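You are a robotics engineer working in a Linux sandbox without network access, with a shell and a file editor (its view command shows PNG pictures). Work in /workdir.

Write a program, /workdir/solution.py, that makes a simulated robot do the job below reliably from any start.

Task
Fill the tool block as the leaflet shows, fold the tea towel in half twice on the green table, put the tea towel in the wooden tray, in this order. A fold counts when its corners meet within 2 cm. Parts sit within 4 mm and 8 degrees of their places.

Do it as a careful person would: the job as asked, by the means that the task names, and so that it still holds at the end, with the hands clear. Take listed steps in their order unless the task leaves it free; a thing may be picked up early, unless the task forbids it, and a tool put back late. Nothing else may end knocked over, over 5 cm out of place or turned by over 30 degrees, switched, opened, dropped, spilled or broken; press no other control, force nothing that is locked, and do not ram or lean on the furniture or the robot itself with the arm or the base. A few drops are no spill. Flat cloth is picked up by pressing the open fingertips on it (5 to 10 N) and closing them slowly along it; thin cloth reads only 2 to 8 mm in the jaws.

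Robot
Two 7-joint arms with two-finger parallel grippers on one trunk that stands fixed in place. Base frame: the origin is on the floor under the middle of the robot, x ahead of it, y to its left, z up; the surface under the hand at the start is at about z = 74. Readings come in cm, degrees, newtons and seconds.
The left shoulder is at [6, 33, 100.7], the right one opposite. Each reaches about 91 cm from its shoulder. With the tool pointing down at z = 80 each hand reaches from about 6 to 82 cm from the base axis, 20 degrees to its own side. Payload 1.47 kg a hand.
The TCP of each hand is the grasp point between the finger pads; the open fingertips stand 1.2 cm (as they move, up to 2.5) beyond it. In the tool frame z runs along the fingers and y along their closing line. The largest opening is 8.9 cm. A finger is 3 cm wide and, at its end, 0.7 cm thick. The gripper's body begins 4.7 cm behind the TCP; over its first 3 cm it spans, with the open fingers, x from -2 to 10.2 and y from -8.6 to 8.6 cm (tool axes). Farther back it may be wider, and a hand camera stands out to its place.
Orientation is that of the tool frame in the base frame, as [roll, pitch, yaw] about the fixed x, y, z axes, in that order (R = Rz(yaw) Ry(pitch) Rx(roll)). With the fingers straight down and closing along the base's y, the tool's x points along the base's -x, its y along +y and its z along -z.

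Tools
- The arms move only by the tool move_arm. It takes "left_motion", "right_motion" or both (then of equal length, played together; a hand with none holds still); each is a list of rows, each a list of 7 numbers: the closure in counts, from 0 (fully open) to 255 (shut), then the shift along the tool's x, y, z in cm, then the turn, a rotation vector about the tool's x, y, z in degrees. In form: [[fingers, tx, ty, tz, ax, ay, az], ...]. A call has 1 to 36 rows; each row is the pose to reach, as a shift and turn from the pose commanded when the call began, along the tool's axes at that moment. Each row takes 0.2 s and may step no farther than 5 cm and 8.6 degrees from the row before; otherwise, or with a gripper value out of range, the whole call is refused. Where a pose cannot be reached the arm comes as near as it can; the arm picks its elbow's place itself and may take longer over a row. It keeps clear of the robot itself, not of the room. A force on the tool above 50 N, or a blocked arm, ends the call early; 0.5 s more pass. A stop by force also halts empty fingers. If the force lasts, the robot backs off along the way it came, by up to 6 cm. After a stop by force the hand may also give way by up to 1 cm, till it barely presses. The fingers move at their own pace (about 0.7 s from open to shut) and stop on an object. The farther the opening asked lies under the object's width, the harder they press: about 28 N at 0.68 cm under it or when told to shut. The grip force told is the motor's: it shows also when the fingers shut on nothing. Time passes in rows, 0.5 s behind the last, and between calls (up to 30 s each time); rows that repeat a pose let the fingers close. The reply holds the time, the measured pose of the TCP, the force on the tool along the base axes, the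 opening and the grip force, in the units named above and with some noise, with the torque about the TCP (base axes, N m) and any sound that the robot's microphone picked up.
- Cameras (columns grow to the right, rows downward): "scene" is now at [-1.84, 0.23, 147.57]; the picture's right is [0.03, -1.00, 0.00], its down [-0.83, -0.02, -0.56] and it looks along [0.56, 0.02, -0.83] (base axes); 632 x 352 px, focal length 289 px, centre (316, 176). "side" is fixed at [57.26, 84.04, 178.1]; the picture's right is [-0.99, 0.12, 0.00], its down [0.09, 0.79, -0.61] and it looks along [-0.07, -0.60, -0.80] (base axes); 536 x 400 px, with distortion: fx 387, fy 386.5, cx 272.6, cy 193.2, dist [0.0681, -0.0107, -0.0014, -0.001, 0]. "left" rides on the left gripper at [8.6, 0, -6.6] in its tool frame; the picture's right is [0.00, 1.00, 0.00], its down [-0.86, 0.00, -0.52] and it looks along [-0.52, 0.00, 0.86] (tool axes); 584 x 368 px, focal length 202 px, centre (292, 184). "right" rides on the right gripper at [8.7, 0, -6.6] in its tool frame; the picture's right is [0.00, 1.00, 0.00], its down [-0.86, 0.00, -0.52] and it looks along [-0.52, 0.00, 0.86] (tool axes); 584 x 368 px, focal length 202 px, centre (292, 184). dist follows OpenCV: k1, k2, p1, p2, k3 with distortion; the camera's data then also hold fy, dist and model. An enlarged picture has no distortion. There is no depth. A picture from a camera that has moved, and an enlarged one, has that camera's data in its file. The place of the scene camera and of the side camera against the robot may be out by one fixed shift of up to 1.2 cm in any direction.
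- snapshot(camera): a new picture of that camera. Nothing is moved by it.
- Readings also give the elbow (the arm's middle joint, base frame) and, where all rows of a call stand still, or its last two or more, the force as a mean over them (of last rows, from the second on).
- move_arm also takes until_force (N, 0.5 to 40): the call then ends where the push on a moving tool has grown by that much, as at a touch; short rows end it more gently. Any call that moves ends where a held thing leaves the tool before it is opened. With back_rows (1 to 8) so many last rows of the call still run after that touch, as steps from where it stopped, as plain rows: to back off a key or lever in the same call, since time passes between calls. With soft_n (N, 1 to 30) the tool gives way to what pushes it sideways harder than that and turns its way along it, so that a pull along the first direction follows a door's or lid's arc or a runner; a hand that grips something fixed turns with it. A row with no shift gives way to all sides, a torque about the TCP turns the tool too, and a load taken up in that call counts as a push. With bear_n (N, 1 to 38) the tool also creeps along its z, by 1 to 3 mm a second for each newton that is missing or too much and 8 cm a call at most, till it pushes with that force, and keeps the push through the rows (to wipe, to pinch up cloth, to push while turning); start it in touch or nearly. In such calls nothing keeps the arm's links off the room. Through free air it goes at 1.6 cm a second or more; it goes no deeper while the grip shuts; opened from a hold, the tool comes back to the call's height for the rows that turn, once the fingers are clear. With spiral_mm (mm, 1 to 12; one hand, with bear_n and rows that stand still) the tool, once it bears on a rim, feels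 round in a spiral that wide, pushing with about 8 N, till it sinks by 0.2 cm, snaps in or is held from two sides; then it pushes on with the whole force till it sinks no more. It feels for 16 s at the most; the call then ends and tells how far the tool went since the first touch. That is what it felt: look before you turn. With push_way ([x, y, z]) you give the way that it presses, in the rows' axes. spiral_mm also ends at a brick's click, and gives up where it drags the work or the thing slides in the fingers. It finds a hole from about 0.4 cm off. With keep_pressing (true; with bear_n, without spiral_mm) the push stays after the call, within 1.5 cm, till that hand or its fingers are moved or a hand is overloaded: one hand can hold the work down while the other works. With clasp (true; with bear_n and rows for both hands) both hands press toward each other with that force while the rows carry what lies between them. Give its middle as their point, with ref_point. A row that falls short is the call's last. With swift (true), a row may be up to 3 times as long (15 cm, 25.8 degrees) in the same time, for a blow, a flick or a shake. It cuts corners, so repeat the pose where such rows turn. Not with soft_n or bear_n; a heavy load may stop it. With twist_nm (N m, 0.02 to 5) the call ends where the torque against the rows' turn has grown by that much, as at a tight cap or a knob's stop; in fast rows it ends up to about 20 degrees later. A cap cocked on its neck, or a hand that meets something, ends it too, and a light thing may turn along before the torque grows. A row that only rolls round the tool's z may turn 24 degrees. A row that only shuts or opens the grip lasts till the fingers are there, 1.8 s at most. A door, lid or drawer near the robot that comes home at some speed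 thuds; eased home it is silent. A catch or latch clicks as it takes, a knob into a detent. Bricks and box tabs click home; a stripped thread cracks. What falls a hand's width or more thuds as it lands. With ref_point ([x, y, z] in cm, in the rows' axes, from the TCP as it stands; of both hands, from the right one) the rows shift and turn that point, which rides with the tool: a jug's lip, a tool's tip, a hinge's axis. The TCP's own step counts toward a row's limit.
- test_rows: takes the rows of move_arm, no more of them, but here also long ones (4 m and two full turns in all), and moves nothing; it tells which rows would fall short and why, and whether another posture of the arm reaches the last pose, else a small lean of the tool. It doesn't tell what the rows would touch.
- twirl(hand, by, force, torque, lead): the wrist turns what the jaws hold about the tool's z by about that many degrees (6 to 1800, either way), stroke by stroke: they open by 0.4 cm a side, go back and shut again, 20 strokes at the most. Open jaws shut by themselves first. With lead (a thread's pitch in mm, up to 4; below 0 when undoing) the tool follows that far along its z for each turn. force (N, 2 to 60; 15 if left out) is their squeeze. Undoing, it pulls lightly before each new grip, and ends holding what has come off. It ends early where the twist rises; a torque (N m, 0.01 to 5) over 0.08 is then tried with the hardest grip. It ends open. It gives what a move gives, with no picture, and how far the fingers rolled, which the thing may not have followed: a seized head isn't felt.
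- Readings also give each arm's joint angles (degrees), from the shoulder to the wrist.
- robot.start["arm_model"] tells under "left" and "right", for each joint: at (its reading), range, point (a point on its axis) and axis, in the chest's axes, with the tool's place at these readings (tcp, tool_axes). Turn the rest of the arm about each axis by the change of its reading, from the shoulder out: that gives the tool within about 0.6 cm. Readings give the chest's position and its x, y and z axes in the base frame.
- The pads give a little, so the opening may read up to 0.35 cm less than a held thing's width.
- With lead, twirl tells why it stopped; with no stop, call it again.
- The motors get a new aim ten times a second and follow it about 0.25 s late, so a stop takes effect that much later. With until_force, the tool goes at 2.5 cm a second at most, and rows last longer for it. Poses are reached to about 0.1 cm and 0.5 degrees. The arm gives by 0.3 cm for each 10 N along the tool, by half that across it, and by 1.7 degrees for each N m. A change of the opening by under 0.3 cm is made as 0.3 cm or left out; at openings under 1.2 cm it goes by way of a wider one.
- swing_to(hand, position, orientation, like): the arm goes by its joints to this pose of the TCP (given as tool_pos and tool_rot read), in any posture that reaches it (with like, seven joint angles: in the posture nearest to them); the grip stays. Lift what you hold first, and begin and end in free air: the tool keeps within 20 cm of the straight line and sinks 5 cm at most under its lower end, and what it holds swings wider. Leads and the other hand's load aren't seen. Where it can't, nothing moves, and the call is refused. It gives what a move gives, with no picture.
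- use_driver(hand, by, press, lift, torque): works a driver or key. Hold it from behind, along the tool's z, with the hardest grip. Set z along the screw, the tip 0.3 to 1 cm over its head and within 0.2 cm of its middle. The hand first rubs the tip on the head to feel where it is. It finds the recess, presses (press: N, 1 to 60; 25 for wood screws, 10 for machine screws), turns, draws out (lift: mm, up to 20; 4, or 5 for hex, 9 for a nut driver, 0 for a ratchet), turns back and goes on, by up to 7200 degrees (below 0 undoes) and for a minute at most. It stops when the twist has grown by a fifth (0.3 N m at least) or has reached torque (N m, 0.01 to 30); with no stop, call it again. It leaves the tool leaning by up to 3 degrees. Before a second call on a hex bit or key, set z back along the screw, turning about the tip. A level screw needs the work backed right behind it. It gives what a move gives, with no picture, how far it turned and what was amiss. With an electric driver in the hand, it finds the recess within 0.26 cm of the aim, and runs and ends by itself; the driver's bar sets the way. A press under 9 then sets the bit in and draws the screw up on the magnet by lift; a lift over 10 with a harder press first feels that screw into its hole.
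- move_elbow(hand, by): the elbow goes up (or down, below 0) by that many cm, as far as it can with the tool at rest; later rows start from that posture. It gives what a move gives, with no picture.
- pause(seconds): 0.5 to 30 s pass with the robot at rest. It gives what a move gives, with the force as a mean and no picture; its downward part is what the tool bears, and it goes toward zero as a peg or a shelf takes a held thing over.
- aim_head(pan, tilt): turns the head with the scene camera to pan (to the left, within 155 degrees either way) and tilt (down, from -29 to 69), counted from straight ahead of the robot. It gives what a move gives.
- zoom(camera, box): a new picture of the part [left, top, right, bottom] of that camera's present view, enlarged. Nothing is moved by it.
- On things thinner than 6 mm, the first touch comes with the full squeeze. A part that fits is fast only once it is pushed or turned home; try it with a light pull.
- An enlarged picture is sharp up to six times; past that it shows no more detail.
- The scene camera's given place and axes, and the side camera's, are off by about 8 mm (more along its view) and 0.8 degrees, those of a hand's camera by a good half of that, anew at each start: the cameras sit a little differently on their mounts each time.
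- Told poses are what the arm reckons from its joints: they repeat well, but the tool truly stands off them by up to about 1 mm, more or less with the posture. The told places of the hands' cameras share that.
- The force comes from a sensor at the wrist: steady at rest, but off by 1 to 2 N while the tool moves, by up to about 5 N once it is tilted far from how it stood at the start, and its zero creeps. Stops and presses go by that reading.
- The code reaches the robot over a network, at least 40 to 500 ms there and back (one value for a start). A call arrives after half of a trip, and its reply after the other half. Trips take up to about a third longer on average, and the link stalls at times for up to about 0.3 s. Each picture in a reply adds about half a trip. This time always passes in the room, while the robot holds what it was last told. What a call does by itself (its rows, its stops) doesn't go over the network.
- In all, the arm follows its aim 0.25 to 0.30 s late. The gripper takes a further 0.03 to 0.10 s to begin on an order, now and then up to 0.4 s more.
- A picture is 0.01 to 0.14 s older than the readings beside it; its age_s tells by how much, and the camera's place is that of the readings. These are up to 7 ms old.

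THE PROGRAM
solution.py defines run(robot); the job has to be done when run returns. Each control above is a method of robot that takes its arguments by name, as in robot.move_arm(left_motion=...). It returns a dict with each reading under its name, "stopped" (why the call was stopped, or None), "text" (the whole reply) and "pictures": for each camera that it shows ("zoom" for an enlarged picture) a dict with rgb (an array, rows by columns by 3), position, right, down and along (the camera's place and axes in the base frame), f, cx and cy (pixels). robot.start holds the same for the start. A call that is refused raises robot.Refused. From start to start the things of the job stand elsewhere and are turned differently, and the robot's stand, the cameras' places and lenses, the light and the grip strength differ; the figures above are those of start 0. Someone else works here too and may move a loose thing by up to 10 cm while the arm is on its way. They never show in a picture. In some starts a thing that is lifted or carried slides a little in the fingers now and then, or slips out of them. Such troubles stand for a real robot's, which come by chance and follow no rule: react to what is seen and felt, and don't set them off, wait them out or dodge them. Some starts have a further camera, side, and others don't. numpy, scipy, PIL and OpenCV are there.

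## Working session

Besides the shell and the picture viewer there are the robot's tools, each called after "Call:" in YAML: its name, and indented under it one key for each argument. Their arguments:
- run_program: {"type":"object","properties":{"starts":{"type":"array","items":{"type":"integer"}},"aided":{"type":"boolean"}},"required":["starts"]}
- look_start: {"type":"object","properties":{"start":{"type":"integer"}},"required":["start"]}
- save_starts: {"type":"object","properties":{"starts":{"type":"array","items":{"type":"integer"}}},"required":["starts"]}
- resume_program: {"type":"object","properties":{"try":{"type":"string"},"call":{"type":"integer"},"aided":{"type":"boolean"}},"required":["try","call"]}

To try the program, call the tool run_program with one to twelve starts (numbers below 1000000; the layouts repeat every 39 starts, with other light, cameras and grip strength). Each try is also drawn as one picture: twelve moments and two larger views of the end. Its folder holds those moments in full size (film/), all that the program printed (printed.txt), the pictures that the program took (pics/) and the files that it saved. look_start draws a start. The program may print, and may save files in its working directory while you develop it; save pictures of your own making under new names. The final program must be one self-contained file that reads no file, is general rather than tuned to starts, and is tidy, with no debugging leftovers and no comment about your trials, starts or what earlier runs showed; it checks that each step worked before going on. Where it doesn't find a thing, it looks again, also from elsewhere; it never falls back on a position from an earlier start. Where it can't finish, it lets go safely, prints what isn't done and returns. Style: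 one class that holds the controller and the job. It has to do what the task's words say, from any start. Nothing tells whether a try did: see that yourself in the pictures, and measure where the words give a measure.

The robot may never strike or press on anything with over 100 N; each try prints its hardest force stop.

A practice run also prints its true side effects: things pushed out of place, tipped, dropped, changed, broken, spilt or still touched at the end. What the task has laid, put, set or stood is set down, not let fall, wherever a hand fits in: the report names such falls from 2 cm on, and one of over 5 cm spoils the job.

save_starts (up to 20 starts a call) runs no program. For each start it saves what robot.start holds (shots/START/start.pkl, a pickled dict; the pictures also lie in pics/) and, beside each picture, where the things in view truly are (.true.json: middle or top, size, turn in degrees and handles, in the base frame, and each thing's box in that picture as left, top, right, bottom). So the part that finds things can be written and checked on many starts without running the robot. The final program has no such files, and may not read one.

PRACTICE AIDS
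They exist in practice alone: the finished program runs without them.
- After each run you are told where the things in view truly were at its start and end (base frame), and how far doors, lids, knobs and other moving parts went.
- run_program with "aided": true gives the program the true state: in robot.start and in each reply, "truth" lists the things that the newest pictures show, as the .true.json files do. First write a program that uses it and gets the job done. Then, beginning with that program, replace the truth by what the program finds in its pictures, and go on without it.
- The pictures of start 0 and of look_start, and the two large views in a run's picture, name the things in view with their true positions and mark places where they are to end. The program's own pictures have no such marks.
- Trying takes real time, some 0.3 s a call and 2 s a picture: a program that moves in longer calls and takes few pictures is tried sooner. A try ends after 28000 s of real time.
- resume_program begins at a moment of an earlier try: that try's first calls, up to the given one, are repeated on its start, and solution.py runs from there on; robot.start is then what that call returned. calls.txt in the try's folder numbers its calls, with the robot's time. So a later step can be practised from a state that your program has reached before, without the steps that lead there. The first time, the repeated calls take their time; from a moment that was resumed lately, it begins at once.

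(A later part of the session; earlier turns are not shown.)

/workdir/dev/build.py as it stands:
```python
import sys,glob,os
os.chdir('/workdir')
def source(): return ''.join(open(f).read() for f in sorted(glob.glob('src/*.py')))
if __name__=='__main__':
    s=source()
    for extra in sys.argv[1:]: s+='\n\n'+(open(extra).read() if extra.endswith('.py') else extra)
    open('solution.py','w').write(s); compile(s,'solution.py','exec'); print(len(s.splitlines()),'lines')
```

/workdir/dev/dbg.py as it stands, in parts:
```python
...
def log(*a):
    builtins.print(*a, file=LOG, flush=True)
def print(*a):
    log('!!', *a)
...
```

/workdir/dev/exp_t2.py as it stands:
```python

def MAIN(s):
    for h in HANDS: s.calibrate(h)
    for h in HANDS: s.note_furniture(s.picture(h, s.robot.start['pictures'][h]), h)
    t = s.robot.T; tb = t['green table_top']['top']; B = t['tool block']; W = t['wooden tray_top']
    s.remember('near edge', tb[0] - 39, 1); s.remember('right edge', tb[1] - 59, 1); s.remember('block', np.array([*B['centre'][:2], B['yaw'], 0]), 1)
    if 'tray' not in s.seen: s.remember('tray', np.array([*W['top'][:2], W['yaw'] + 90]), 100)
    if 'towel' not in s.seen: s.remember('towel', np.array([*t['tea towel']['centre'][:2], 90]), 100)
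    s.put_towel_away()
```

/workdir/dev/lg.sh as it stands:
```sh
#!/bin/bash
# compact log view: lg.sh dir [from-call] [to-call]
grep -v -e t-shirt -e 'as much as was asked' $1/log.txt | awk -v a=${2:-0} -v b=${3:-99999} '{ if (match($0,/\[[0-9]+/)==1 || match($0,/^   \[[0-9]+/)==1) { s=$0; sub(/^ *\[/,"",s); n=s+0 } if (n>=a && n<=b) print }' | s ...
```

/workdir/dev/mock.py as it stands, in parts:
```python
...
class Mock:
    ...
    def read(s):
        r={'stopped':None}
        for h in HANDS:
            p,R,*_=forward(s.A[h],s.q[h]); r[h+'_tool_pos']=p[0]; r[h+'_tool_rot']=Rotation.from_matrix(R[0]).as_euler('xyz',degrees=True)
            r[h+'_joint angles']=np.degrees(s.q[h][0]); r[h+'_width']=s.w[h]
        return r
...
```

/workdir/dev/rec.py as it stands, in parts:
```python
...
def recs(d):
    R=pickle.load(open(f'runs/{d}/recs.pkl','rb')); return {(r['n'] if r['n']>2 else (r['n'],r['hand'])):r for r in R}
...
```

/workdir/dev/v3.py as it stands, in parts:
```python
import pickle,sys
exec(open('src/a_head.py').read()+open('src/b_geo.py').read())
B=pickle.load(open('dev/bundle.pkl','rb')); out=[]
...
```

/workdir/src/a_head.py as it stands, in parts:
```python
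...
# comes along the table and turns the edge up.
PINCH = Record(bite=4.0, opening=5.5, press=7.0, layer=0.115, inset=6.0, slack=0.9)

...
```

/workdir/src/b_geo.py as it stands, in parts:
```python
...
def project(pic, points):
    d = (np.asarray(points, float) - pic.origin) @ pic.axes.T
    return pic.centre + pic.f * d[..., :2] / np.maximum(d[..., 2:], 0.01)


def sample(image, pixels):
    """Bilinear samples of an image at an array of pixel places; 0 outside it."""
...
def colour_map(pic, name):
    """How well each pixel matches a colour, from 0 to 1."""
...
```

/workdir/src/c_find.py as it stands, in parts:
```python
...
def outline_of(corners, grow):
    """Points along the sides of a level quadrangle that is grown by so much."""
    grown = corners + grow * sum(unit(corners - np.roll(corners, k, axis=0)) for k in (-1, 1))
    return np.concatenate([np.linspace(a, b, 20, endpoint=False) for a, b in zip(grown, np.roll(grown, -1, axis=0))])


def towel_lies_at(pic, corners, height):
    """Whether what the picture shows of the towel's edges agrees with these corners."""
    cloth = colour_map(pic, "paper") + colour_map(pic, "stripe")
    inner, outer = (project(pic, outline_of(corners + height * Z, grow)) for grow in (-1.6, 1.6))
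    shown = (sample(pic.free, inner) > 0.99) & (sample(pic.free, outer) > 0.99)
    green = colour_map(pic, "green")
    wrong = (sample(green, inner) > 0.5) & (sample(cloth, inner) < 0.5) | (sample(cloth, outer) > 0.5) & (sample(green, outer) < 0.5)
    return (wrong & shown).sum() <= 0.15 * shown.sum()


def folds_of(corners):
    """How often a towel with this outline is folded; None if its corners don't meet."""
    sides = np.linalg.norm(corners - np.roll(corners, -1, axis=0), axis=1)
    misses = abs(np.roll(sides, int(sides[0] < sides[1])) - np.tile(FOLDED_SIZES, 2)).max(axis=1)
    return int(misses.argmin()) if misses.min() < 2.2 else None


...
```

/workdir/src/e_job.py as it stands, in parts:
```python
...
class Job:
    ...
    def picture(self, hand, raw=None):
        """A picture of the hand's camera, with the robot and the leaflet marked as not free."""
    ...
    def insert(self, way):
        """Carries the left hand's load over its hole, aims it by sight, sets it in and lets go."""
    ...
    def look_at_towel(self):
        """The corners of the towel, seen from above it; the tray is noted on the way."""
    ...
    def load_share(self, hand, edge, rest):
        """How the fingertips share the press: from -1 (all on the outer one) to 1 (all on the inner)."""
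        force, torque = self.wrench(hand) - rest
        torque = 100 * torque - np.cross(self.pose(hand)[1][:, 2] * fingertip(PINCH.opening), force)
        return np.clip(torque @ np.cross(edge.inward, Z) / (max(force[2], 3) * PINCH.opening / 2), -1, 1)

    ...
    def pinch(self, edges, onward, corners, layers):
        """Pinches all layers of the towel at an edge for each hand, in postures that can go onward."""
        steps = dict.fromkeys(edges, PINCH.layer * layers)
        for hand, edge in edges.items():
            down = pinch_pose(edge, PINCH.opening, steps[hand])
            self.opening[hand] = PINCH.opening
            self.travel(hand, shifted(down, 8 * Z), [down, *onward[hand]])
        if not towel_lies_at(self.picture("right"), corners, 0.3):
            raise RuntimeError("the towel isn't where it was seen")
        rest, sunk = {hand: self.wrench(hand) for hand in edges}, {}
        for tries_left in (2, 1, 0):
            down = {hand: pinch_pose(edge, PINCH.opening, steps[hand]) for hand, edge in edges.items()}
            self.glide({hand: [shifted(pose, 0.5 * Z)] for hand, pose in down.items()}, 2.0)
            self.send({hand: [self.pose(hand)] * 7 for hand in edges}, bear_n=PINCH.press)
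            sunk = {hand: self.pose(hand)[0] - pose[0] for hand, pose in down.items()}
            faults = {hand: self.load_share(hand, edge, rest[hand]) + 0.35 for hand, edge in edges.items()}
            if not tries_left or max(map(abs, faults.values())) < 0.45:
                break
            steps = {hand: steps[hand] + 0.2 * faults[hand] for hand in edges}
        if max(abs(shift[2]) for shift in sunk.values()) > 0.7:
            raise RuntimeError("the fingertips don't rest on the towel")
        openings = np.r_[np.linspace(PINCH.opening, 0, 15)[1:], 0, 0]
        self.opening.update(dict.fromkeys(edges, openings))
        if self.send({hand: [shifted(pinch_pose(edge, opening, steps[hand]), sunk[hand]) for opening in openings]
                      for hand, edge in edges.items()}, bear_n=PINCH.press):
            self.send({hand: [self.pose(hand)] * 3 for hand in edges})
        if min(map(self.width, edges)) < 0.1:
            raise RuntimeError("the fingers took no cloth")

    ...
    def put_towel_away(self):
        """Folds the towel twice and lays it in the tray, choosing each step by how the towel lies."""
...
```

```bash
cd /workdir && for i in 0 3 4 11 31 36; do echo "== $i"; dev/lg.sh runs/021_start$i | uniq -c -f1 | cut -c1-190 | head -24; done
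```

```text
== 0
      1 [8] towel folds 0 sides [28.3 39.8 28.3 40.] err [-.3 .3 -.1 .5 . . -.1 .]
      1 [10] swing right [3. . -3. -. -. . .]
      1 [18] pinch [.65, .36, -.54, -.38] [.0, .49]
      1 !! Trying again: the fingers took no cloth.
      1 [24] towel folds None sides [25. 38.5 25.3 40.] miss [24.8 1. .] [24.7 40.4 .] [-.2 40.3 .] MAX 47.35
      1 !! Trying again: the towel lies askew.
      1 [29] towel folds None sides [25. 38.8 25.5 40.] miss [24.8 1. .] [24.7 40.4 .] [-.2 40.3 .] MAX 47.35
      1 !! Trying again: the towel lies askew.
      1 [34] towel folds None sides [25. 38.5 25.5 40.] miss [24.8 1. .] [24.7 40.4 .] [-.2 40.3 .] MAX 47.35
      1 !! Trying again: the towel lies askew.
      1 [39] towel folds None sides [25. 38.5 25.3 39.8] miss [24.8 1. .] [24.7 40.4 .] [-.2 40.3 .] MAX 47.35
      1 !! Trying again: the towel lies askew.
      1 [44] towel folds None sides [25. 38.5 25.5 40.] miss [24.8 1. .] [24.7 40.4 .] [-.2 40.3 .] MAX 47.35
      1 !! Trying again: the towel lies askew.
      1 [49] towel folds None sides [25. 38.5 25.3 39.8] miss [24.8 1. .] [24.7 40.4 .] [-.2 40.3 .] MAX 47.35
      1 !! Trying again: the towel lies askew.
      1 [54] towel folds None sides [25. 38.5 25.3 39.8] miss [24.8 1. .] [24.7 40.4 .] [-.2 40.3 .] MAX 47.35
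      1 !! Trying again: the towel lies askew.
      1 [59] towel folds None sides [25. 38.5 25.3 39.8] miss [24.8 1. .] [24.7 40.4 .] [-.2 40.3 .] MAX 47.35
      1 !! Trying again: the towel lies askew.
      1 Traceback (most recent call last):
      1  File "solution.py", line 1750, in run
      2  MAIN(job)
      1  File "solution.py", line 1766, in MAIN
== 3
      1 [8] towel folds 0 sides [28.3 39.8 28.3 39.6] err [. .3 .1 -.2 .5 -.6 .3 -.3]
      1 [17] pinch [.16, -.86, -.51, -.95, -.54, -.86] [5.56, 6.0]
      1 !! Trying again: the fingertips don't rest on the towel.
      1  [18] TM gravel vial [60.6, 1.8, 77.3] -> [63.6, .8, 75.5] -84.0 90
      1  [18] stopped: stopped in row 1 (left hand): the held thing left the tool; the commanded pose is now the measured one
      1 [23] towel folds 0 sides [27.5 39.5 28. 39.8] err [-.1 .2 -.3 -1.2 .2 -.6 .3 -.3]
      1 [33] pinch [.5, .56, -.51, -1.0, -.72, -.1] [.24, .27]
      1 [34] drawn [1. .2 1.1 .3] 2.8
      1 [42] towel folds 1 sides [14. 41.3 14.6 39.8] err [.1 .1 -.8 -.4] miss [.3 .6 .9] [-1.2 -.9 .3]
      1 [44] swing right [. -1. -1. . 1. -. -1.]
      1 [49] pinch [-.06] [.65]
      1 [56] towel folds 2 sides [14.3 20.8 14.3 20.5] miss [.2 .5 .2] [-.1 -.5 .3] [.5 .1 1.1] MAX 1.21 tray err [.7 -1. -1.] off [20.7 -17.8]
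      1 [61] pinch [-.77] [.32]
      1 [69] towel folds None sides [15.1 20.3 10.1 27.5] miss [-.1 -1.5 .] [-3.1 -14.9 -.9] [-.6 -16.5 -.7] MAX 16.53
      1 !! Trying again: the towel lies askew.
      1 [74] towel folds None sides [15.1 20.1 10.3 27.7] miss [-.1 -1.5 .] [-3.1 -14.9 -.9] [-.6 -16.5 -.7] MAX 16.53
      1 !! Trying again: the towel lies askew.
      1 [79] towel folds None sides [15.4 20.4 10.4 27.7] miss [-.1 -1.5 .] [-3.1 -14.9 -.9] [-.6 -16.5 -.7] MAX 16.53
      1 !! Trying again: the towel lies askew.
      1 [84] towel folds None sides [15.4 20.1 10.5 27.7] miss [-.1 -1.5 .] [-3.1 -14.9 -.9] [-.6 -16.5 -.7] MAX 16.53
      1 !! Trying again: the towel lies askew.
      1 [89] towel folds None sides [15.3 20.4 10.1 27.6] miss [-.1 -1.5 .] [-3.1 -14.9 -.9] [-.6 -16.5 -.7] MAX 16.53
      1 !! Trying again: the towel lies askew.
      1 Traceback (most recent call last):
== 4
      1 [6] towel folds 0 sides [28.3 39.8 28. 39.8] err [-.1 .2 -. .1 .2 -.4 .3 -.3]
      1 [14] pinch [.25, .64, -.28, -.57] [.23, .0]
      1 !! Trying again: the fingers took no cloth.
      1 [20] towel folds None sides [25.3 38.5 26.3 39.8] miss [26.1 4. .] [24.6 40.8 .] [-1.9 40.3 .] MAX 47.64
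      1 !! Trying again: the towel lies askew.
      1 [25] towel folds None sides [25.8 38.5 26.3 39.8] miss [26.1 4. .] [24.6 40.8 .] [-1.9 40.3 .] MAX 47.64
      1 !! Trying again: the towel lies askew.
      1 [30] towel folds None sides [25.8 38.5 26. 39.8] miss [26.1 4. .] [24.6 40.8 .] [-1.9 40.3 .] MAX 47.64
      1 !! Trying again: the towel lies askew.
      1 [35] towel folds None sides [25.5 38.8 26. 39.8] miss [26.1 4. .] [24.6 40.8 .] [-1.9 40.3 .] MAX 47.64
      1 !! Trying again: the towel lies askew.
      1 [40] towel folds None sides [25.3 38.5 26. 39.8] miss [26.1 4. .] [24.6 40.8 .] [-1.9 40.3 .] MAX 47.64
      1 !! Trying again: the towel lies askew.
      1 [45] towel folds None sides [25.8 38.5 26. 39.8] miss [26.1 4. .] [24.6 40.8 .] [-1.9 40.3 .] MAX 47.64
      1 !! Trying again: the towel lies askew.
      1 [50] towel folds 0 sides [26.1 38.5 26.3 39.8] err [-.1 .3 -.2 -1.8 .1 -.1 .4 -.3]
      1 [58] pinch [.95, .48, -.77, -.74] [.23, .15]
      1 [59] drawn [6.8 -2. 3.5 -2.3] 7.7
      1 [67] towel folds 1 sides [12.9 39.8 15.9 39.8] err [-.5 .2 .1 -.3] miss [-2.2 4. 1.7] [8.9 .6 .2]
      1 [72] pinch [-.06] [.46]
      1  [75] TM wooden tray [39.9, -47.5, 75.4] -> [40.3, -50.1, 75.4] -73.0 0
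      1 Traceback (most recent call last):
      1  File "solution.py", line 1750, in run
      2  MAIN(job)
== 11
      1 [8] towel folds 0 sides [28.3 39.8 28.3 39.8] err [-. .4 .1 .2 .2 -.2 .1 -.2]
      1 [16] pinch [.45, .2, -.3, -.22] [.0, .26]
      1 !! Trying again: the fingers took no cloth.
      1 [22] towel folds 0 sides [27. 38.8 27.5 40.] err [-.2 .1 .1 .3 .1 .2 .2 -.2]
      1 [32] pinch [.87, 1.0, -.95, -1.0, -1.0, -.97] [.0, .33]
      1 !! Trying again: the fingers took no cloth.
      1 [38] towel folds None sides [23.2 37.3 27.5 39.8] miss [22.5 .5 .] [28.1 39.1 .] [.5 40.3 .] MAX 48.15
      1 !! Trying again: the towel lies askew.
      1 [43] towel folds None sides [23.2 37.3 27.5 39.8] miss [22.5 .5 .] [28.1 39.1 .] [.5 40.3 .] MAX 48.15
      1 !! Trying again: the towel lies askew.
      1 [48] towel folds None sides [23.4 37.3 27.5 39.8] miss [22.5 .5 .] [28.1 39.1 .] [.5 40.3 .] MAX 48.15
      1 !! Trying again: the towel lies askew.
      1 [53] towel folds None sides [23.4 37.1 27.5 39.8] miss [22.5 .5 .] [28.1 39.1 .] [.5 40.3 .] MAX 48.15
      1 !! Trying again: the towel lies askew.
      1 [58] towel folds None sides [23.6 36.1 27.8 40.] miss [22.5 .5 .] [28.1 39.1 .] [.5 40.3 .] MAX 48.15
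      1 !! Trying again: the towel lies askew.
      1 [63] towel folds None sides [23.2 37.3 27.5 39.8] miss [22.5 .5 .] [28.1 39.1 .] [.5 40.3 .] MAX 48.15
      1 !! Trying again: the towel lies askew.
      1 [68] towel folds None sides [23.2 37.1 27.5 39.8] miss [22.5 .5 .] [28.1 39.1 .] [.5 40.3 .] MAX 48.15
      1 !! Trying again: the towel lies askew.
      1 Traceback (most recent call last):
      1  File "solution.py", line 1750, in run
      2  MAIN(job)
      1  File "solution.py", line 1766, in MAIN
== 31
      1 [8] towel folds 0 sides [28.3 39.8 28.2 40.] err [-.5 .2 -.2 .1 .1 -.4 -. -.1]
      1 [18] pinch [.3, .9, -.22, -1.0, -1.0, -1.0] [.0, .24]
      1 !! Trying again: the fingers took no cloth.
      1 [24] towel folds None sides [25.3 38.5 25.5 39.8] miss [24.9 1.3 .] [24.6 40.2 .4] [-.7 40.3 .] MAX 47.13
      1 !! Trying again: the towel lies askew.
      1 [29] towel folds None sides [25.3 38.3 25.3 39.8] miss [24.9 1.3 .] [24.6 40.2 .4] [-.7 40.3 .] MAX 47.13
      1 !! Trying again: the towel lies askew.
      1 [34] towel folds None sides [25.1 38. 25.3 39.8] miss [24.9 1.3 .] [24.6 40.2 .4] [-.7 40.3 .] MAX 47.13
      1 !! Trying again: the towel lies askew.
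      1 [39] towel folds None sides [25.3 38.5 25.5 39.8] miss [24.9 1.3 .] [24.6 40.2 .4] [-.7 40.3 .] MAX 47.13
      1 !! Trying again: the towel lies askew.
      1 [44] towel folds None sides [25.3 38. 25.3 39.8] miss [24.9 1.3 .] [24.6 40.2 .4] [-.7 40.3 .] MAX 47.13
      1 !! Trying again: the towel lies askew.
      1 [49] towel folds None sides [25.3 38. 25.3 39.8] miss [24.9 1.3 .] [24.6 40.2 .4] [-.7 40.3 .] MAX 47.13
      1 !! Trying again: the towel lies askew.
      1 [54] towel folds None sides [25.3 38.3 25.3 39.8] miss [24.9 1.3 .] [24.6 40.2 .4] [-.7 40.3 .] MAX 47.13
      1 !! Trying again: the towel lies askew.
      1 [59] towel folds None sides [25. 38.3 25.3 39.8] miss [24.9 1.3 .] [24.6 40.2 .4] [-.7 40.3 .] MAX 47.13
      1 !! Trying again: the towel lies askew.
      1 Traceback (most recent call last):
      1  File "solution.py", line 1750, in run
      2  MAIN(job)
      1  File "solution.py", line 1766, in MAIN
      2  s.put_towel_away()
== 36
      1 [6] towel folds 0 sides [28.5 40. 28.3 39.8] err [.3 .4 .6 .4 .4 .2 .3 -.1]
      1 [9] swing left [-7. . 7. -. . . -.]
      1 [18] pinch [.27, .9, -.65, -1.0, -.26, -.66] [.23, .19]
      1 [19] drawn [1.8 -.9 .5 -1.] 3.0
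      1 [27] towel folds 1 sides [14.5 41.3 13.3 40.] err [-.4 .4 . .1] miss [-1. 1.9 1.] [3. -.4 .2]
      1 [32] pinch [-.0] [.3]
      1 [39] towel folds 2 sides [14.4 21.3 14.3 20.] miss [-1. 1.8 .4] [1.3 .4 .2] [-.5 1. 2.9] MAX 3.30 tray err [.9 -.6 -.3] off [19.1 -26.7]
      1 [41] pinch [] [5.51]
      1 !! Trying again: the towel isn't where it was seen.
      1 [46] towel folds 2 sides [14.3 21. 14.3 20.] miss [-1. 1.8 .4] [1.3 .4 .2] [-.5 1. 2.9] MAX 3.30 tray err [1.1 -.6 -.1] off [19.1 -26.7]
      1 [48] pinch [] [5.47]
      1 !! Trying again: the towel isn't where it was seen.
      1 [53] towel folds 2 sides [14.3 21. 14.3 20.] miss [-1. 1.8 .4] [1.3 .4 .2] [-.5 1. 2.9] MAX 3.30 tray err [1. -.6 -.3] off [19.1 -26.7]
      1 [55] pinch [] [5.51]
      1 !! Trying again: the towel isn't where it was seen.
      1 [60] towel folds 2 sides [14.1 21.3 14.3 20.] miss [-1. 1.8 .4] [1.3 .4 .2] [-.5 1. 2.9] MAX 3.30 tray err [1. -.6 -.4] off [19.1 -26.7]
      1 [62] pinch [] [5.51]
      1 !! Trying again: the towel isn't where it was seen.
      1 [67] towel folds 2 sides [14.6 21. 14.3 20.] miss [-1. 1.8 .4] [1.3 .4 .2] [-.5 1. 2.9] MAX 3.30 tray err [1. -.6 -.3] off [19.1 -26.7]
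      1 [69] pinch [] [5.51]
      1 !! Trying again: the towel isn't where it was seen.
      1 [74] towel folds 2 sides [14.1 21.3 14.3 20.] miss [-1. 1.8 .4] [1.3 .4 .2] [-.5 1. 2.9] MAX 3.30 tray err [.9 -.6 -.3] off [19.1 -26.7]
      1 [76] pinch [] [5.47]
      1 !! Trying again: the towel isn't where it was seen.
```

```bash
cd /workdir && cat dev/exp_towel.py; for i in 0 1 21; do dev/lg.sh runs/019_start$i | cut -c1-200; done
```

```text
CAP = [15]
def layout(s):
    T = s.robot.T
    return int(np.argmin(np.linalg.norm(CENTRES - (T['tea towel']['centre'][:2] + T['tool block']['centre'][:2]), axis=1)))
def truth_setup(s):
    t = s.robot.T; tb = t['green table_top']['top']
    s.remember('near edge', tb[0] - 39, 1); s.remember('right edge', tb[1] - 59, 1)
    B = t['tool block']; s.remember('block', np.array([*B['centre'][:2], B['yaw'], 0]), 1)
    W = t['wooden tray_top']; s.remember('tray', np.array([*W['top'][:2], W['yaw'] + 90]), 1)
def corners(s): return np.array(s.robot.T['tea towel']['own_corners'])
def show(s, tag):
    c = corners(s); d = c - c[0]
    s.say(tag, f'{c[0][0]:.0f} {c[0][1]:.0f}', ' '.join(f'({p[0]:.1f} {p[1]:.1f} {p[2]:.1f})' for p in ((d[1], c[2] - c[3]) if tag == 'fold1' else d[1:])), 'top', round(s.robot.T['tea towel']['top_z'] - 74, 1))
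def shot(s, tag, half=90):
    raw = s.robot.start['pictures']['scene']
    pic = Record(origin=np.array(raw['position']), axes=np.array([raw['right'], raw['down'], raw['along']]), f=raw['f'], centre=np.array([raw['cx'], raw['cy']]))
    u, v = project(pic, s.mid)
    r = s.robot.zoom(camera='scene', box=[int(u - half), int(v - half * .557), int(u + half), int(v + half * .557)])['pictures']['zoom']
    cv2.imwrite(f'z_{tag}.png', r['rgb'][..., ::-1])
def hshot(s, hand, tag):
    cv2.imwrite(f'z_{tag}.png', s.robot.snapshot(camera=hand)['pictures'][hand]['rgb'][..., ::-1])
def together(s, ways, step=3.0, **options):
    paths = {h: [s.pose(h)] for h in ways}
    for poses in zip(*ways.values()):
        n = max(len(between(paths[h][-1], p, step, 6.5)) for h, p in zip(ways, poses))
        for h, p in zip(ways, poses): paths[h] += between(paths[h][-1], p, 0, 0, n)
    n = len(next(iter(paths.values())))
    for first in range(1, n, 34):
        if s.send({h: p[first:first + 34] + p[first:first + 34][-1:] for h, p in paths.items()}, **options): return s.reading['stopped']
def tip_pose(tip, axes, w=0.0): return tip - axes[:, 2] * fingertip(w), axes
def pinch(s, hands, w, slide, force=7, rows=12):
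    s.send({h: [s.pose(h)] * 6 for h in hands}, bear_n=force)
    0 and s.say(' pressed', *[f"{(s.pose(h)[0][2] - fingertip(w) - 74):.2f} {s.reading[h + '_ft_force']}" for h in hands])
    for h in hands: s.opening[h] = np.r_[np.linspace(w, 0, rows + 1)[1:], 0, 0]
    s.send({h: [shifted(s.pose(h), slide * (w - o) / 2) for o in s.opening[h]] for h in hands}, bear_n=force)
def release(s, hands, u, opening, down, reach):
    for h in hands: s.opening[h] = np.linspace(1.5, opening, 5)
    s.send({h: [s.pose(h)] * 5 for h in hands})
    together(s, {h: [shifted(s.pose(h), 0.5 * u - down * Z), shifted(s.pose(h), reach * u - down * Z)] for h in hands}, 0.7)
    together(s, {h: [shifted(s.pose(h), 14 * Z)] for h in hands}, 3.0)
def carry(s, ends, u, radius, drop, sweep):
    start = {h: s.pose(h) for h in ends}
    def way(h):
        a = start[h][0] * (1, 1, 0) + TABLE * Z
        return [tip_pose(a + (ends[h] - a) * t + z * Z, start[h][1]) for t, z in ((0.05, 3), (0.25, radius * .75), (0.5, radius), (0.72, radius * .8), (0.92, drop + 2), (1, drop))]
    w0 = [s.width(h) for h in ends]
    stop = together(s, {h: way(h) for h in ends}, 1.5)
    release(s, ends, u, 4, drop - sweep, 7)
def fold1(s, drop, sweep, pat, e=4, w=5, short=4, inset=2.2, slide=0):
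    NR, FR, FL, NL = corners(s) * (1, 1, 0) + TABLE * Z
    u = unit(NR + NL - FR - FL); v = unit(FL + NL - FR - NR); yaw = heading(-u)
    src = {'left': FL - inset * v, 'right': FR + inset * v}
    R = {'left': hand_axes(yaw + 90), 'right': hand_axes(yaw - 90)}
    if s.pose('right')[0][1] > FR[1] + 8: s.park('right')
    for h in HANDS:
        s.opening[h] = w
        tip = src[h] + u * (e - w / 2)
        s.travel(h, tip_pose(tip + 8 * Z, R[h], w), [tip_pose(tip, R[h], w), tip_pose(tip + 26 * u + Z, R[h])])
    together(s, {h: [tip_pose(src[h] + u * (e - w / 2) + 0.6 * Z, R[h], w)] for h in HANDS}, 2.0)
    pinch(s, HANDS, w, slide * u)
    drag = np.clip(31 - NR[0], 0, 6)
    together(s, {h: [shifted(s.pose(h), 0.8 * Z - drag * u)] for h in HANDS}, 1.0)
    NR, _, _, NL = corners(s) * (1, 1, 0) + TABLE * Z
    carry(s, {'left': NL - inset * v - short * u, 'right': NR + (inset - .3) * v - (short - .3) * u}, u, 10, drop, sweep)
    show(s, 'fold1')
    if pat:
        for h in HANDS: s.opening[h] = 0.0
        spot = {'left': NL - 1.5 * v - 0.9 * u, 'right': NR + 1.5 * v - 0.9 * u}
        together(s, {h: [tip_pose(spot[h] - 2 * u + 4 * Z, R[h]), tip_pose(spot[h] - u + 1.2 * Z, R[h]), tip_pose(spot[h] + .6 * Z, R[h])] for h in HANDS}, 2.0)
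        s.send({h: [s.pose(h)] * 8 for h in HANDS}, bear_n=pat)
        together(s, {h: [shifted(s.pose(h), 14 * Z)] for h in HANDS}, 3.0)
        show(s, 'fold1')
    s.park('left')
def fold2(s, e, w, tilt, across, drop, sweep, slide=0):
    c = corners(s) * (1, 1, 0) + TABLE * Z
    A, B = (c[2] + c[3]) / 2, (c[0] + c[1]) / 2
    u = unit(B - A); v = np.cross(Z, u); h = 'right'
    R = turn(v, -tilt) @ hand_axes(heading(v))
    tip = A + v * across + u * (e - w / 2)
    s.opening[h] = w
    s.travel(h, tip_pose(tip + 6 * Z, R, w), [tip_pose(tip, R, w), tip_pose(tip + 38 * u + Z, R)])
    s.move(h, [tip_pose(tip + 0.9 * Z, R, w)], 3.0)
    pinch(s, [h], w, slide * u)
    c = corners(s) * (1, 1, 0) + TABLE * Z
    carry(s, {h: (c[0] + c[1]) / 2 + v * across - e * u}, u, 15, drop, sweep)
    show(s, 'fold2')
    return u, v, B
def scoop_pose(mid, u, R, gap, delta):
    tilt = min(np.degrees(np.arcsin(min(delta / (gap + 0.7), 1))), CAP[0])
    axes = turn(np.cross(Z, u), -tilt) @ R
    return tip_pose(mid + Z * (gap / 2 + 0.7) * np.sin(np.radians(tilt)), axes, gap)


def grab(s, edge, d, R, delta, e, w, slide=1, force=7):
    h = 'right'; mid = edge + d * (e - w / 2)
    s.opening[h] = w; P = scoop_pose(mid, d, R, w, delta)
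    s.move(h, [shifted(P, 8 * Z), shifted(P, .5 * Z)], 3.0)
    s.send({h: [s.pose(h)] * 6}, bear_n=force); dz = s.pose(h)[0] - P[0]; tq = np.dot(s.reading['right_ft_torque'], np.cross(d, Z))
    s.opening[h] = np.r_[np.linspace(w, 0, 15)[1:], 0, 0]
    s.send({h: [shifted(scoop_pose(mid + d * slide * (w - max(o, 1.0)) / 2, d, R, max(o, 1.2), delta), dz) for o in s.opening[h]]}, bear_n=force)
    show(s, f' grab dz {dz[2]:.2f} tq {tq:.2f} w {s.width(h)}')
    cv2.imwrite(f'z_0.png', s.robot.zoom(camera=h, box=[152, 70, 432, 270])['pictures']['zoom']['rgb'][..., ::-1])
    return mid + d * slide * (w - 1) / 2
def to_tray(s, u, v, side, mode, delta, across, e, w, sweep, cap, slide, force):
    CAP[0] = cap
    h = 'right'; c = (corners(s) * (1, 1, 0) + TABLE * Z).mean(axis=0)
    length = 2 * (c - s.robot.T['tea towel']['centre']) @ u
    tray = s.where('tray'); T = place(tray, (0, 0, 0)); a = turn(Z, wrap(tray[2], 180)) @ X
    if side == 'crease':
        d, edge, R, full, fwd = u, c + across * v - length * u, hand_axes(heading(v)), length, a
    else:
        width = 2 * (s.robot.T['tea towel']['centre'] - c) @ v
        d, edge, R, full, fwd = -v, c + (width - .3) * v - across * u, hand_axes(heading(u)), width, np.cross(a, Z)
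    mid = grab(s, edge, d, R, delta, e, w, slide, force); L = full - e + 0.5
    R2 = turn(Z, wrap(heading(fwd) - heading(-d))) @ R
    end = T + fwd * (L - full / 2)
    if mode == 'hang':
        tail = end - fwd * (L + 2.0)
        together(s, {h: [tip_pose(mid + d + 4 * Z, R), tip_pose(mid + .3 * L * d + .8 * L * Z, R), tip_pose(mid + .7 * L * d + (L + 3) * Z, R), tip_pose(mid + .7 * L * d + (L + 6) * Z, R), tip_pose(tail + (L + 6) * Z, R2)]}, 1.5)
        show(s, f' hang {s.width(h)} tail {(corners(s) - tail) @ fwd} z {corners(s)[:, 2] - 74}')
        s.mid = tail + 10 * Z; shot(s, '1hang', 60)
        way = [tail + (L + 1.5) * Z] + [tail + fwd * ((L + .5) * np.sin(t) + 1.5 * t / 1.45) + Z * (0.5 + (L + .5) * np.cos(t)) for t in np.radians([12, 28, 45, 60, 75])] + [end + 2.5 * Z]
        together(s, {h: [tip_pose(p, R2) for p in way]}, 1.2)
    else:
        p0, p1, p2, p3 = mid, mid - 8 * d, T - 26 * fwd, T - 12 * fwd
        way = []
        for t in np.linspace(0, 1, 10):
            p = (1 - t) ** 3 * p0 + 3 * t * (1 - t) ** 2 * p1 + 3 * t * t * (1 - t) * p2 + t ** 3 * p3
            way.append(tip_pose(p + Z * min(2.5 + 8 * t, 5.5), turn(Z, t * wrap(heading(fwd) - heading(-d))) @ R))
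        together(s, {h: way + [tip_pose(T - 6 * fwd + 5.5 * Z, R2)]}, 1.5); show(s, f' drag {s.width(h)}')
        s.mid = T - 12 * fwd; shot(s, '1hang', 60)
        together(s, {h: [tip_pose(end - 2 * fwd + 4.5 * Z, R2), tip_pose(end + 2.5 * Z, R2)]}, 1.5)
    show(s, f' down {s.width(h)}')
    if sweep: release(s, [h], fwd, 3.5, 0.4, sweep)
    else:
        s.opening[h] = np.linspace(1.5, 4.5, 5); s.send({h: [s.pose(h)] * 5}); s.move(h, [shifted(s.pose(h), 14 * Z)], 2)
    show(s, f"laid off {(s.robot.T['tea towel']['centre'] - T) @ np.array([fwd, np.cross(Z, fwd), Z]).T}")
    s.move(h, [(T + 20 * Z + R2 @ X * -1, R2)]); hshot(s, h, '2laid')

def MAIN(s):
    truth_setup(s); del s.seen['block']; i = layout(s)
    P, F, G = {0: (('far', 'drag', .45, 9, 4, 5.5, 0, 8, 1, 7), dict(inset=4.5), (2, 1)), 1: (('far', 'hang', .45, 9, 4, 5.5, 0, 15, 1, 12), dict(inset=4.5, slide=1), (2, 1)),
         3: (('far', 'drag', .5, 9, 5.5, 7, 2, 8, 1, 7), dict(inset=5.5), (2, .5)),
         10: (('far', 'hang', .35, 9, 4, 5.5, 2, 8, 1, 10), dict(inset=5.5, slide=1), (2, .5)), 11: (('far', 'drag', .3, 9, 3, 4.5, 0, 6, 1, 7), dict(inset=4.5, slide=1), (2, 0)), 21: (('far', 'drag', .45, 9, 4, 5.5, 0, 8, 1.4, 7), dict(inset=6.5, slide=1), (3, 1))}[i]
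    log(P, F, G); fold1(s, 1.2, .9, 0, **F); u, v, B = fold2(s, 4, 5, G[0], 6, 2, 1.5, G[1])
    to_tray(s, u, v, *P)
('far', 'drag', .45, 9, 4, 5.5, 0, 8, 1, 7) {'inset': 4.5} (2, 1)
[2] swing right [1. -. -1. . -1. . 1.]
 [8] stopped: stopped in row 11 (right hand): the held thing left the tool; the commanded pose is now the measured one
[13] fold1 33 -26 (0.6 .7 1.3) (0.3 .1 .8) top 1.8
[22] fold2 33 -26 (0.3 .6 .2) (0.4 -.1 .3) (-.1 .8 1.0) top 2.7
[25] grab dz -.02 tq -.06 w .73 33 -26 (0.3 .6 .2) (0.4 -.1 .3) (-.1 1.5 1.0) top 4.2
[27] drag .59 54 -25 (0.4 -.6 .2) (-.1 -.3 .5) (1.5 -.2 .6) top 9.2
[29] down .59 52 -31 (0.1 -.9 .2) (-.5 -.7 .3) (1.1 -1.0 .6) top 6.5
[31] laid off [.62 .33 1.1] 52 -31 (0.1 -.9 .2) (-.5 -.8 .3) (1.2 -1.0 .6) top 3.9
[33] END real 272 cpu 1
('far', 'hang', .45, 9, 4, 5.5, 0, 15, 1, 12) {'inset': 4.5, 'slide': 1} (2, 1)
[11] fold1 30 -22 (0.8 .3 1.2) (0.2 .1 .8) top 1.9
[20] fold2 30 -21 (0.5 .4 .2) (0.1 -.1 .3) (0.0 .9 .9) top 2.8
[23] grab dz -.13 tq .05 w .95 31 -21 (0.4 .4 .2) (0.1 -.1 .5) (-.1 1.0 1.0) top 3.7
[25] hang .49 tail [.68 -1.15 -2.03 -2.66] z [4.2 5.3 5.9 5.4] 36 -32 (-.3 1.8 1.1) (-.9 2.6 1.7) (0.8 3.5 1.2) top 19.0
[27] down .49 36 -35 (0.2 -.3 .2) (-.2 -.5 .3) (1.3 .9 .9) top 6.7
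[29] laid off [.98 .45 1.2] 36 -35 (0.2 -.3 .2) (-.3 -.5 .3) (1.2 .8 .8) top 4.4
[31] END real 245 cpu 1
('far', 'drag', .45, 9, 4, 5.5, 0, 8, 1.4, 7) {'inset': 6.5, 'slide': 1} (3, 1)
[3] swing left [. . -. -. . . .]
[13] fold1 30 -29 (0.3 .5 .3) (0.0 -.2 .6) top 1.9
[22] fold2 30 -28 (0.4 .5 .2) (0.2 -.1 .3) (0.0 .8 1.2) top 3.1
[25] grab dz -.04 tq -.08 w .65 29 -28 (0.3 .5 .2) (0.1 -.1 .3) (0.3 1.1 .5) top 4.8
[27] drag .61 47 -30 (0.5 -.4 .4) (-.2 -.3 .5) (1.0 .3 .8) top 9.1
[29] down .61 48 -37 (0.3 -.6 .2) (-.4 -.6 .3) (1.0 -.3 .8) top 6.6
[31] laid off [.68 .35 1.1] 47 -37 (0.4 -.7 .2) (-.3 -.6 .3) (1.1 -.3 .9) top 3.8
[33] END real 247 cpu 1
```

View /workdir/runs/021_start0/film.png

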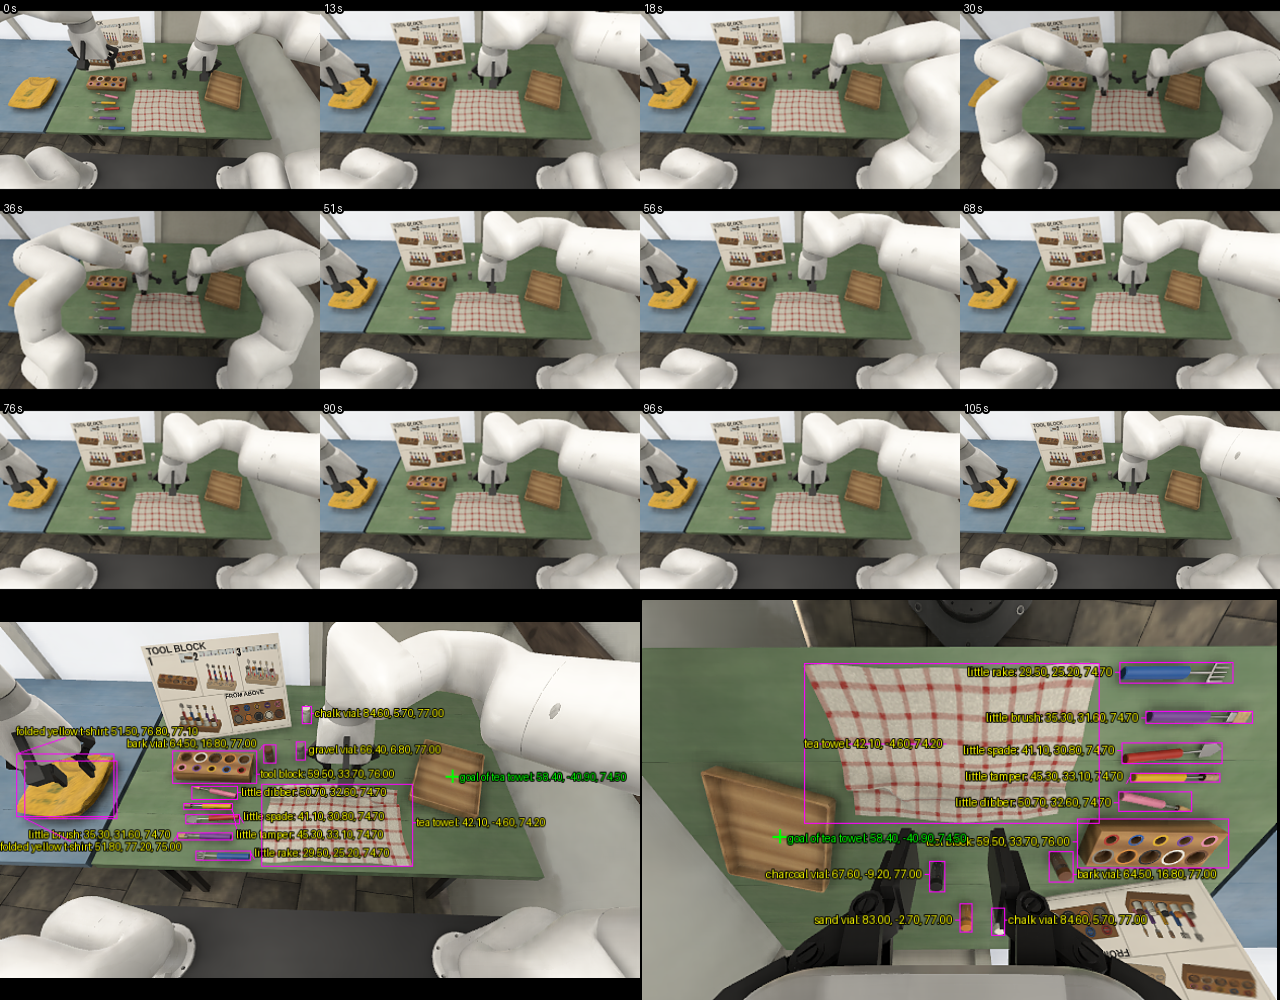

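```bash
cd /workdir && tail -12 runs/021_start4/log.txt | cut -c1-160; cat dev/rec.py; cat > dev/v5.py <<'E'
import sys; sys.path.insert(0,'dev')
from rec import *
E
python - <<'E'
import pickle,cv2
R=pickle.load(open('/workdir/runs/021_start36/recs.pkl','rb'))
print([(r['n'],r['hand']) for r in R])
r=[r for r in R if r['n']==41][0]
cv2.imwrite('/workdir/view/a.png',cv2.imdecode(r['raw']['rgb'],1)[...,::-1])
E
```

```text
Traceback (most recent call last):
  File "solution.py", line 1750, in run
    MAIN(job)
    ~~~~^^^^^
  File "solution.py", line 1766, in MAIN
    s.put_towel_away()
    ~~~~~~~~~~~~~~~~^^
  File "solution.py", line 1626, in put_towel_away
    raise RuntimeError("the towel isn't folded and in the tray")
RuntimeError: the towel isn't folded and in the tray

[76 p14 t179] END real 567 cpu 4
import sys,pickle
sys.path.insert(0,'/workdir/dev'); from build import source
exec(source())
np.set_printoptions(precision=2,suppress=True,linewidth=200)
LEN = dict(red=15.2, blue=14.2, yellow=14.2, purple=14.8, pink=15.0)
TNAME = {c: ('little ' + n if c in TOOLS else n) for c, n in NAMES.items()}
def recs(d):
    R=pickle.load(open(f'runs/{d}/recs.pkl','rb')); return {(r['n'] if r['n']>2 else (r['n'],r['hand'])):r for r in R}
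def job(d,r):
    i=int(d.split('start')[1])%39
    j=Job(Record(start=pickle.load(open(f'shots/{i}/start.pkl','rb')))); j.reading=r['reading']; j.mount[r['hand']]=r['mount']
    j.load=pickle.loads(r['load']); j.seen=pickle.loads(r['seen']); j.seated=r['seated']
    for k,v in r.get('extra',{}).items(): setattr(j,k,pickle.loads(v))
    raw={**r['raw'],'rgb':cv2.imdecode(r['raw']['rgb'],1)}; pic=j.picture(r['hand'],raw); pic.raw=raw['rgb']
    return j,pic
def true_part(r,c):
    t=r['truth'][TNAME[c]]
    if t['tilt']>45:
        u=turn(Z,t['yaw']-90)@X; return t['centre']-u*LEN.get(c,6)/2+Z*.05*(c in TOOLS),u
    return t['centre']-Z*LEN.get(c,6)/2,Z
def crop(pic,centre,half,k,marks=()):
    u,v=np.round(centre).astype(int); M=np.array([[k,0,k*(half-u)],[0,k,k*(half-v)]],float)
    im=cv2.warpAffine(pic.raw,M,(2*half*k,2*half*k),flags=cv2.INTER_CUBIC)
    for pts,col in marks:
        for p in project(pic,pts): cv2.circle(im,tuple(np.round((M@[*p,1])*16).astype(int)),16,col,-1,cv2.LINE_AA,4)
    return im
def show(ims,cols=3):
    h=max(i.shape[0] for i in ims); w=max(i.shape[1] for i in ims)
    ims=[cv2.copyMakeBorder(i,0,h-i.shape[0],0,w-i.shape[1],0) for i in ims]; ims+=[0*ims[0]]*(-len(ims)%cols)
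    cv2.imwrite('view/a.png',np.vstack([np.hstack(ims[i:i+cols]) for i in range(0,len(ims),cols)])[...,::-1])
[(2, 'left'), (2, 'right'), (6, 'right'), (11, 'right'), (27, 'right'), (29, 'right'), (39, 'right'), (41, 'right'), (46, 'right'), (48, 'right'), (53, 'right'), (55, 'right'), (60, 'right'), (62, 'right'), (67, 'right'), (69, 'right'), (74, 'right'), (76, 'right'), (81, 'right'), (83, 'right')]
```

View /workdir/view/a.png

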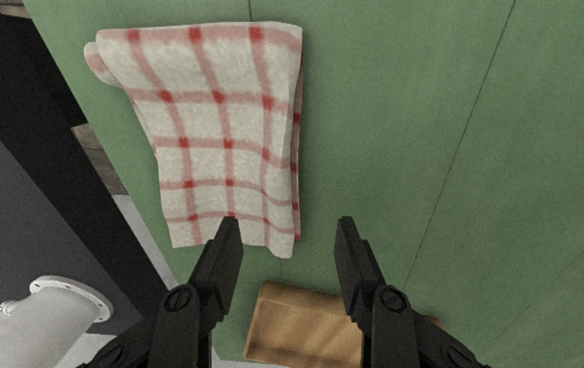

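```bash
cd /workdir && python - <<'E'
p='src/c_find.py'; s=open(p).read()
a=s.index('def towel_lies_at'); b=s.index('def folds_of')
s=s[:a]+'''def towel_lies_at(pic, corners, tolerance):
    """Whether the picture shows no bare table within these corners of the towel."""
    inner = project(pic, outline_of(corners, -tolerance))
    shown = sample(pic.free, inner) > 0.99
    return (sample(colour_map(pic, "green"), inner)[shown] > 0.5).sum() <= 0.12 * shown.sum()


'''+s[b:]
open(p,'w').write(s)
p='src/e_job.py'; s=open(p).read()
s=s.replace('towel_lies_at(self.picture("right"), corners, 0.3)','towel_lies_at(self.picture("right"), corners, 0.8 + 0.3 * layers)')
s=s.replace('steps = dict.fromkeys(edges, PINCH.layer * layers)','steps = dict.fromkeys(edges, PINCH.layer * (layers - 1))')
s=s.replace('''self.load_share(hand, edge, rest[hand]) + 0.35 for hand, edge in edges.items()}
            if not tries_left or max(map(abs, faults.values())) < 0.45:
                break
            steps = {hand: steps[hand] + 0.2 * faults[hand] for hand in edges}''','''self.load_share(hand, edge, rest[hand]) - PINCH.share for hand, edge in edges.items()}
            if not tries_left or layers == 1 or max(map(abs, faults.values())) < 0.35:
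                break
            steps = {hand: steps[hand] + 0.18 * faults[hand] for hand in edges}''')
s=s.replace('for tries_left in (2, 1, 0):','for tries_left in (3, 2, 1, 0):')
open(p,'w').write(s)
p='src/a_head.py'; s=open(p).read()
s=s.replace('layer=0.115, inset','share=0.25, layer=0.14, inset')
open(p,'w').write(s)
p='dev/exp_t2.py'; s=open(p).read()
s=s.replace("    s.put_towel_away()","""    for step in (s.fold_lengthwise, s.fold_across, s.lay_in_tray):
        c = s.look_at_towel()
        try: step(c)
        except RuntimeError as e: log('!!', e); break
    s.look_at_towel()""")
open(p,'w').write(s)
E
python dev/build.py dev/dbg.py dev/exp_t2.py
```

```text
1767 lines
```

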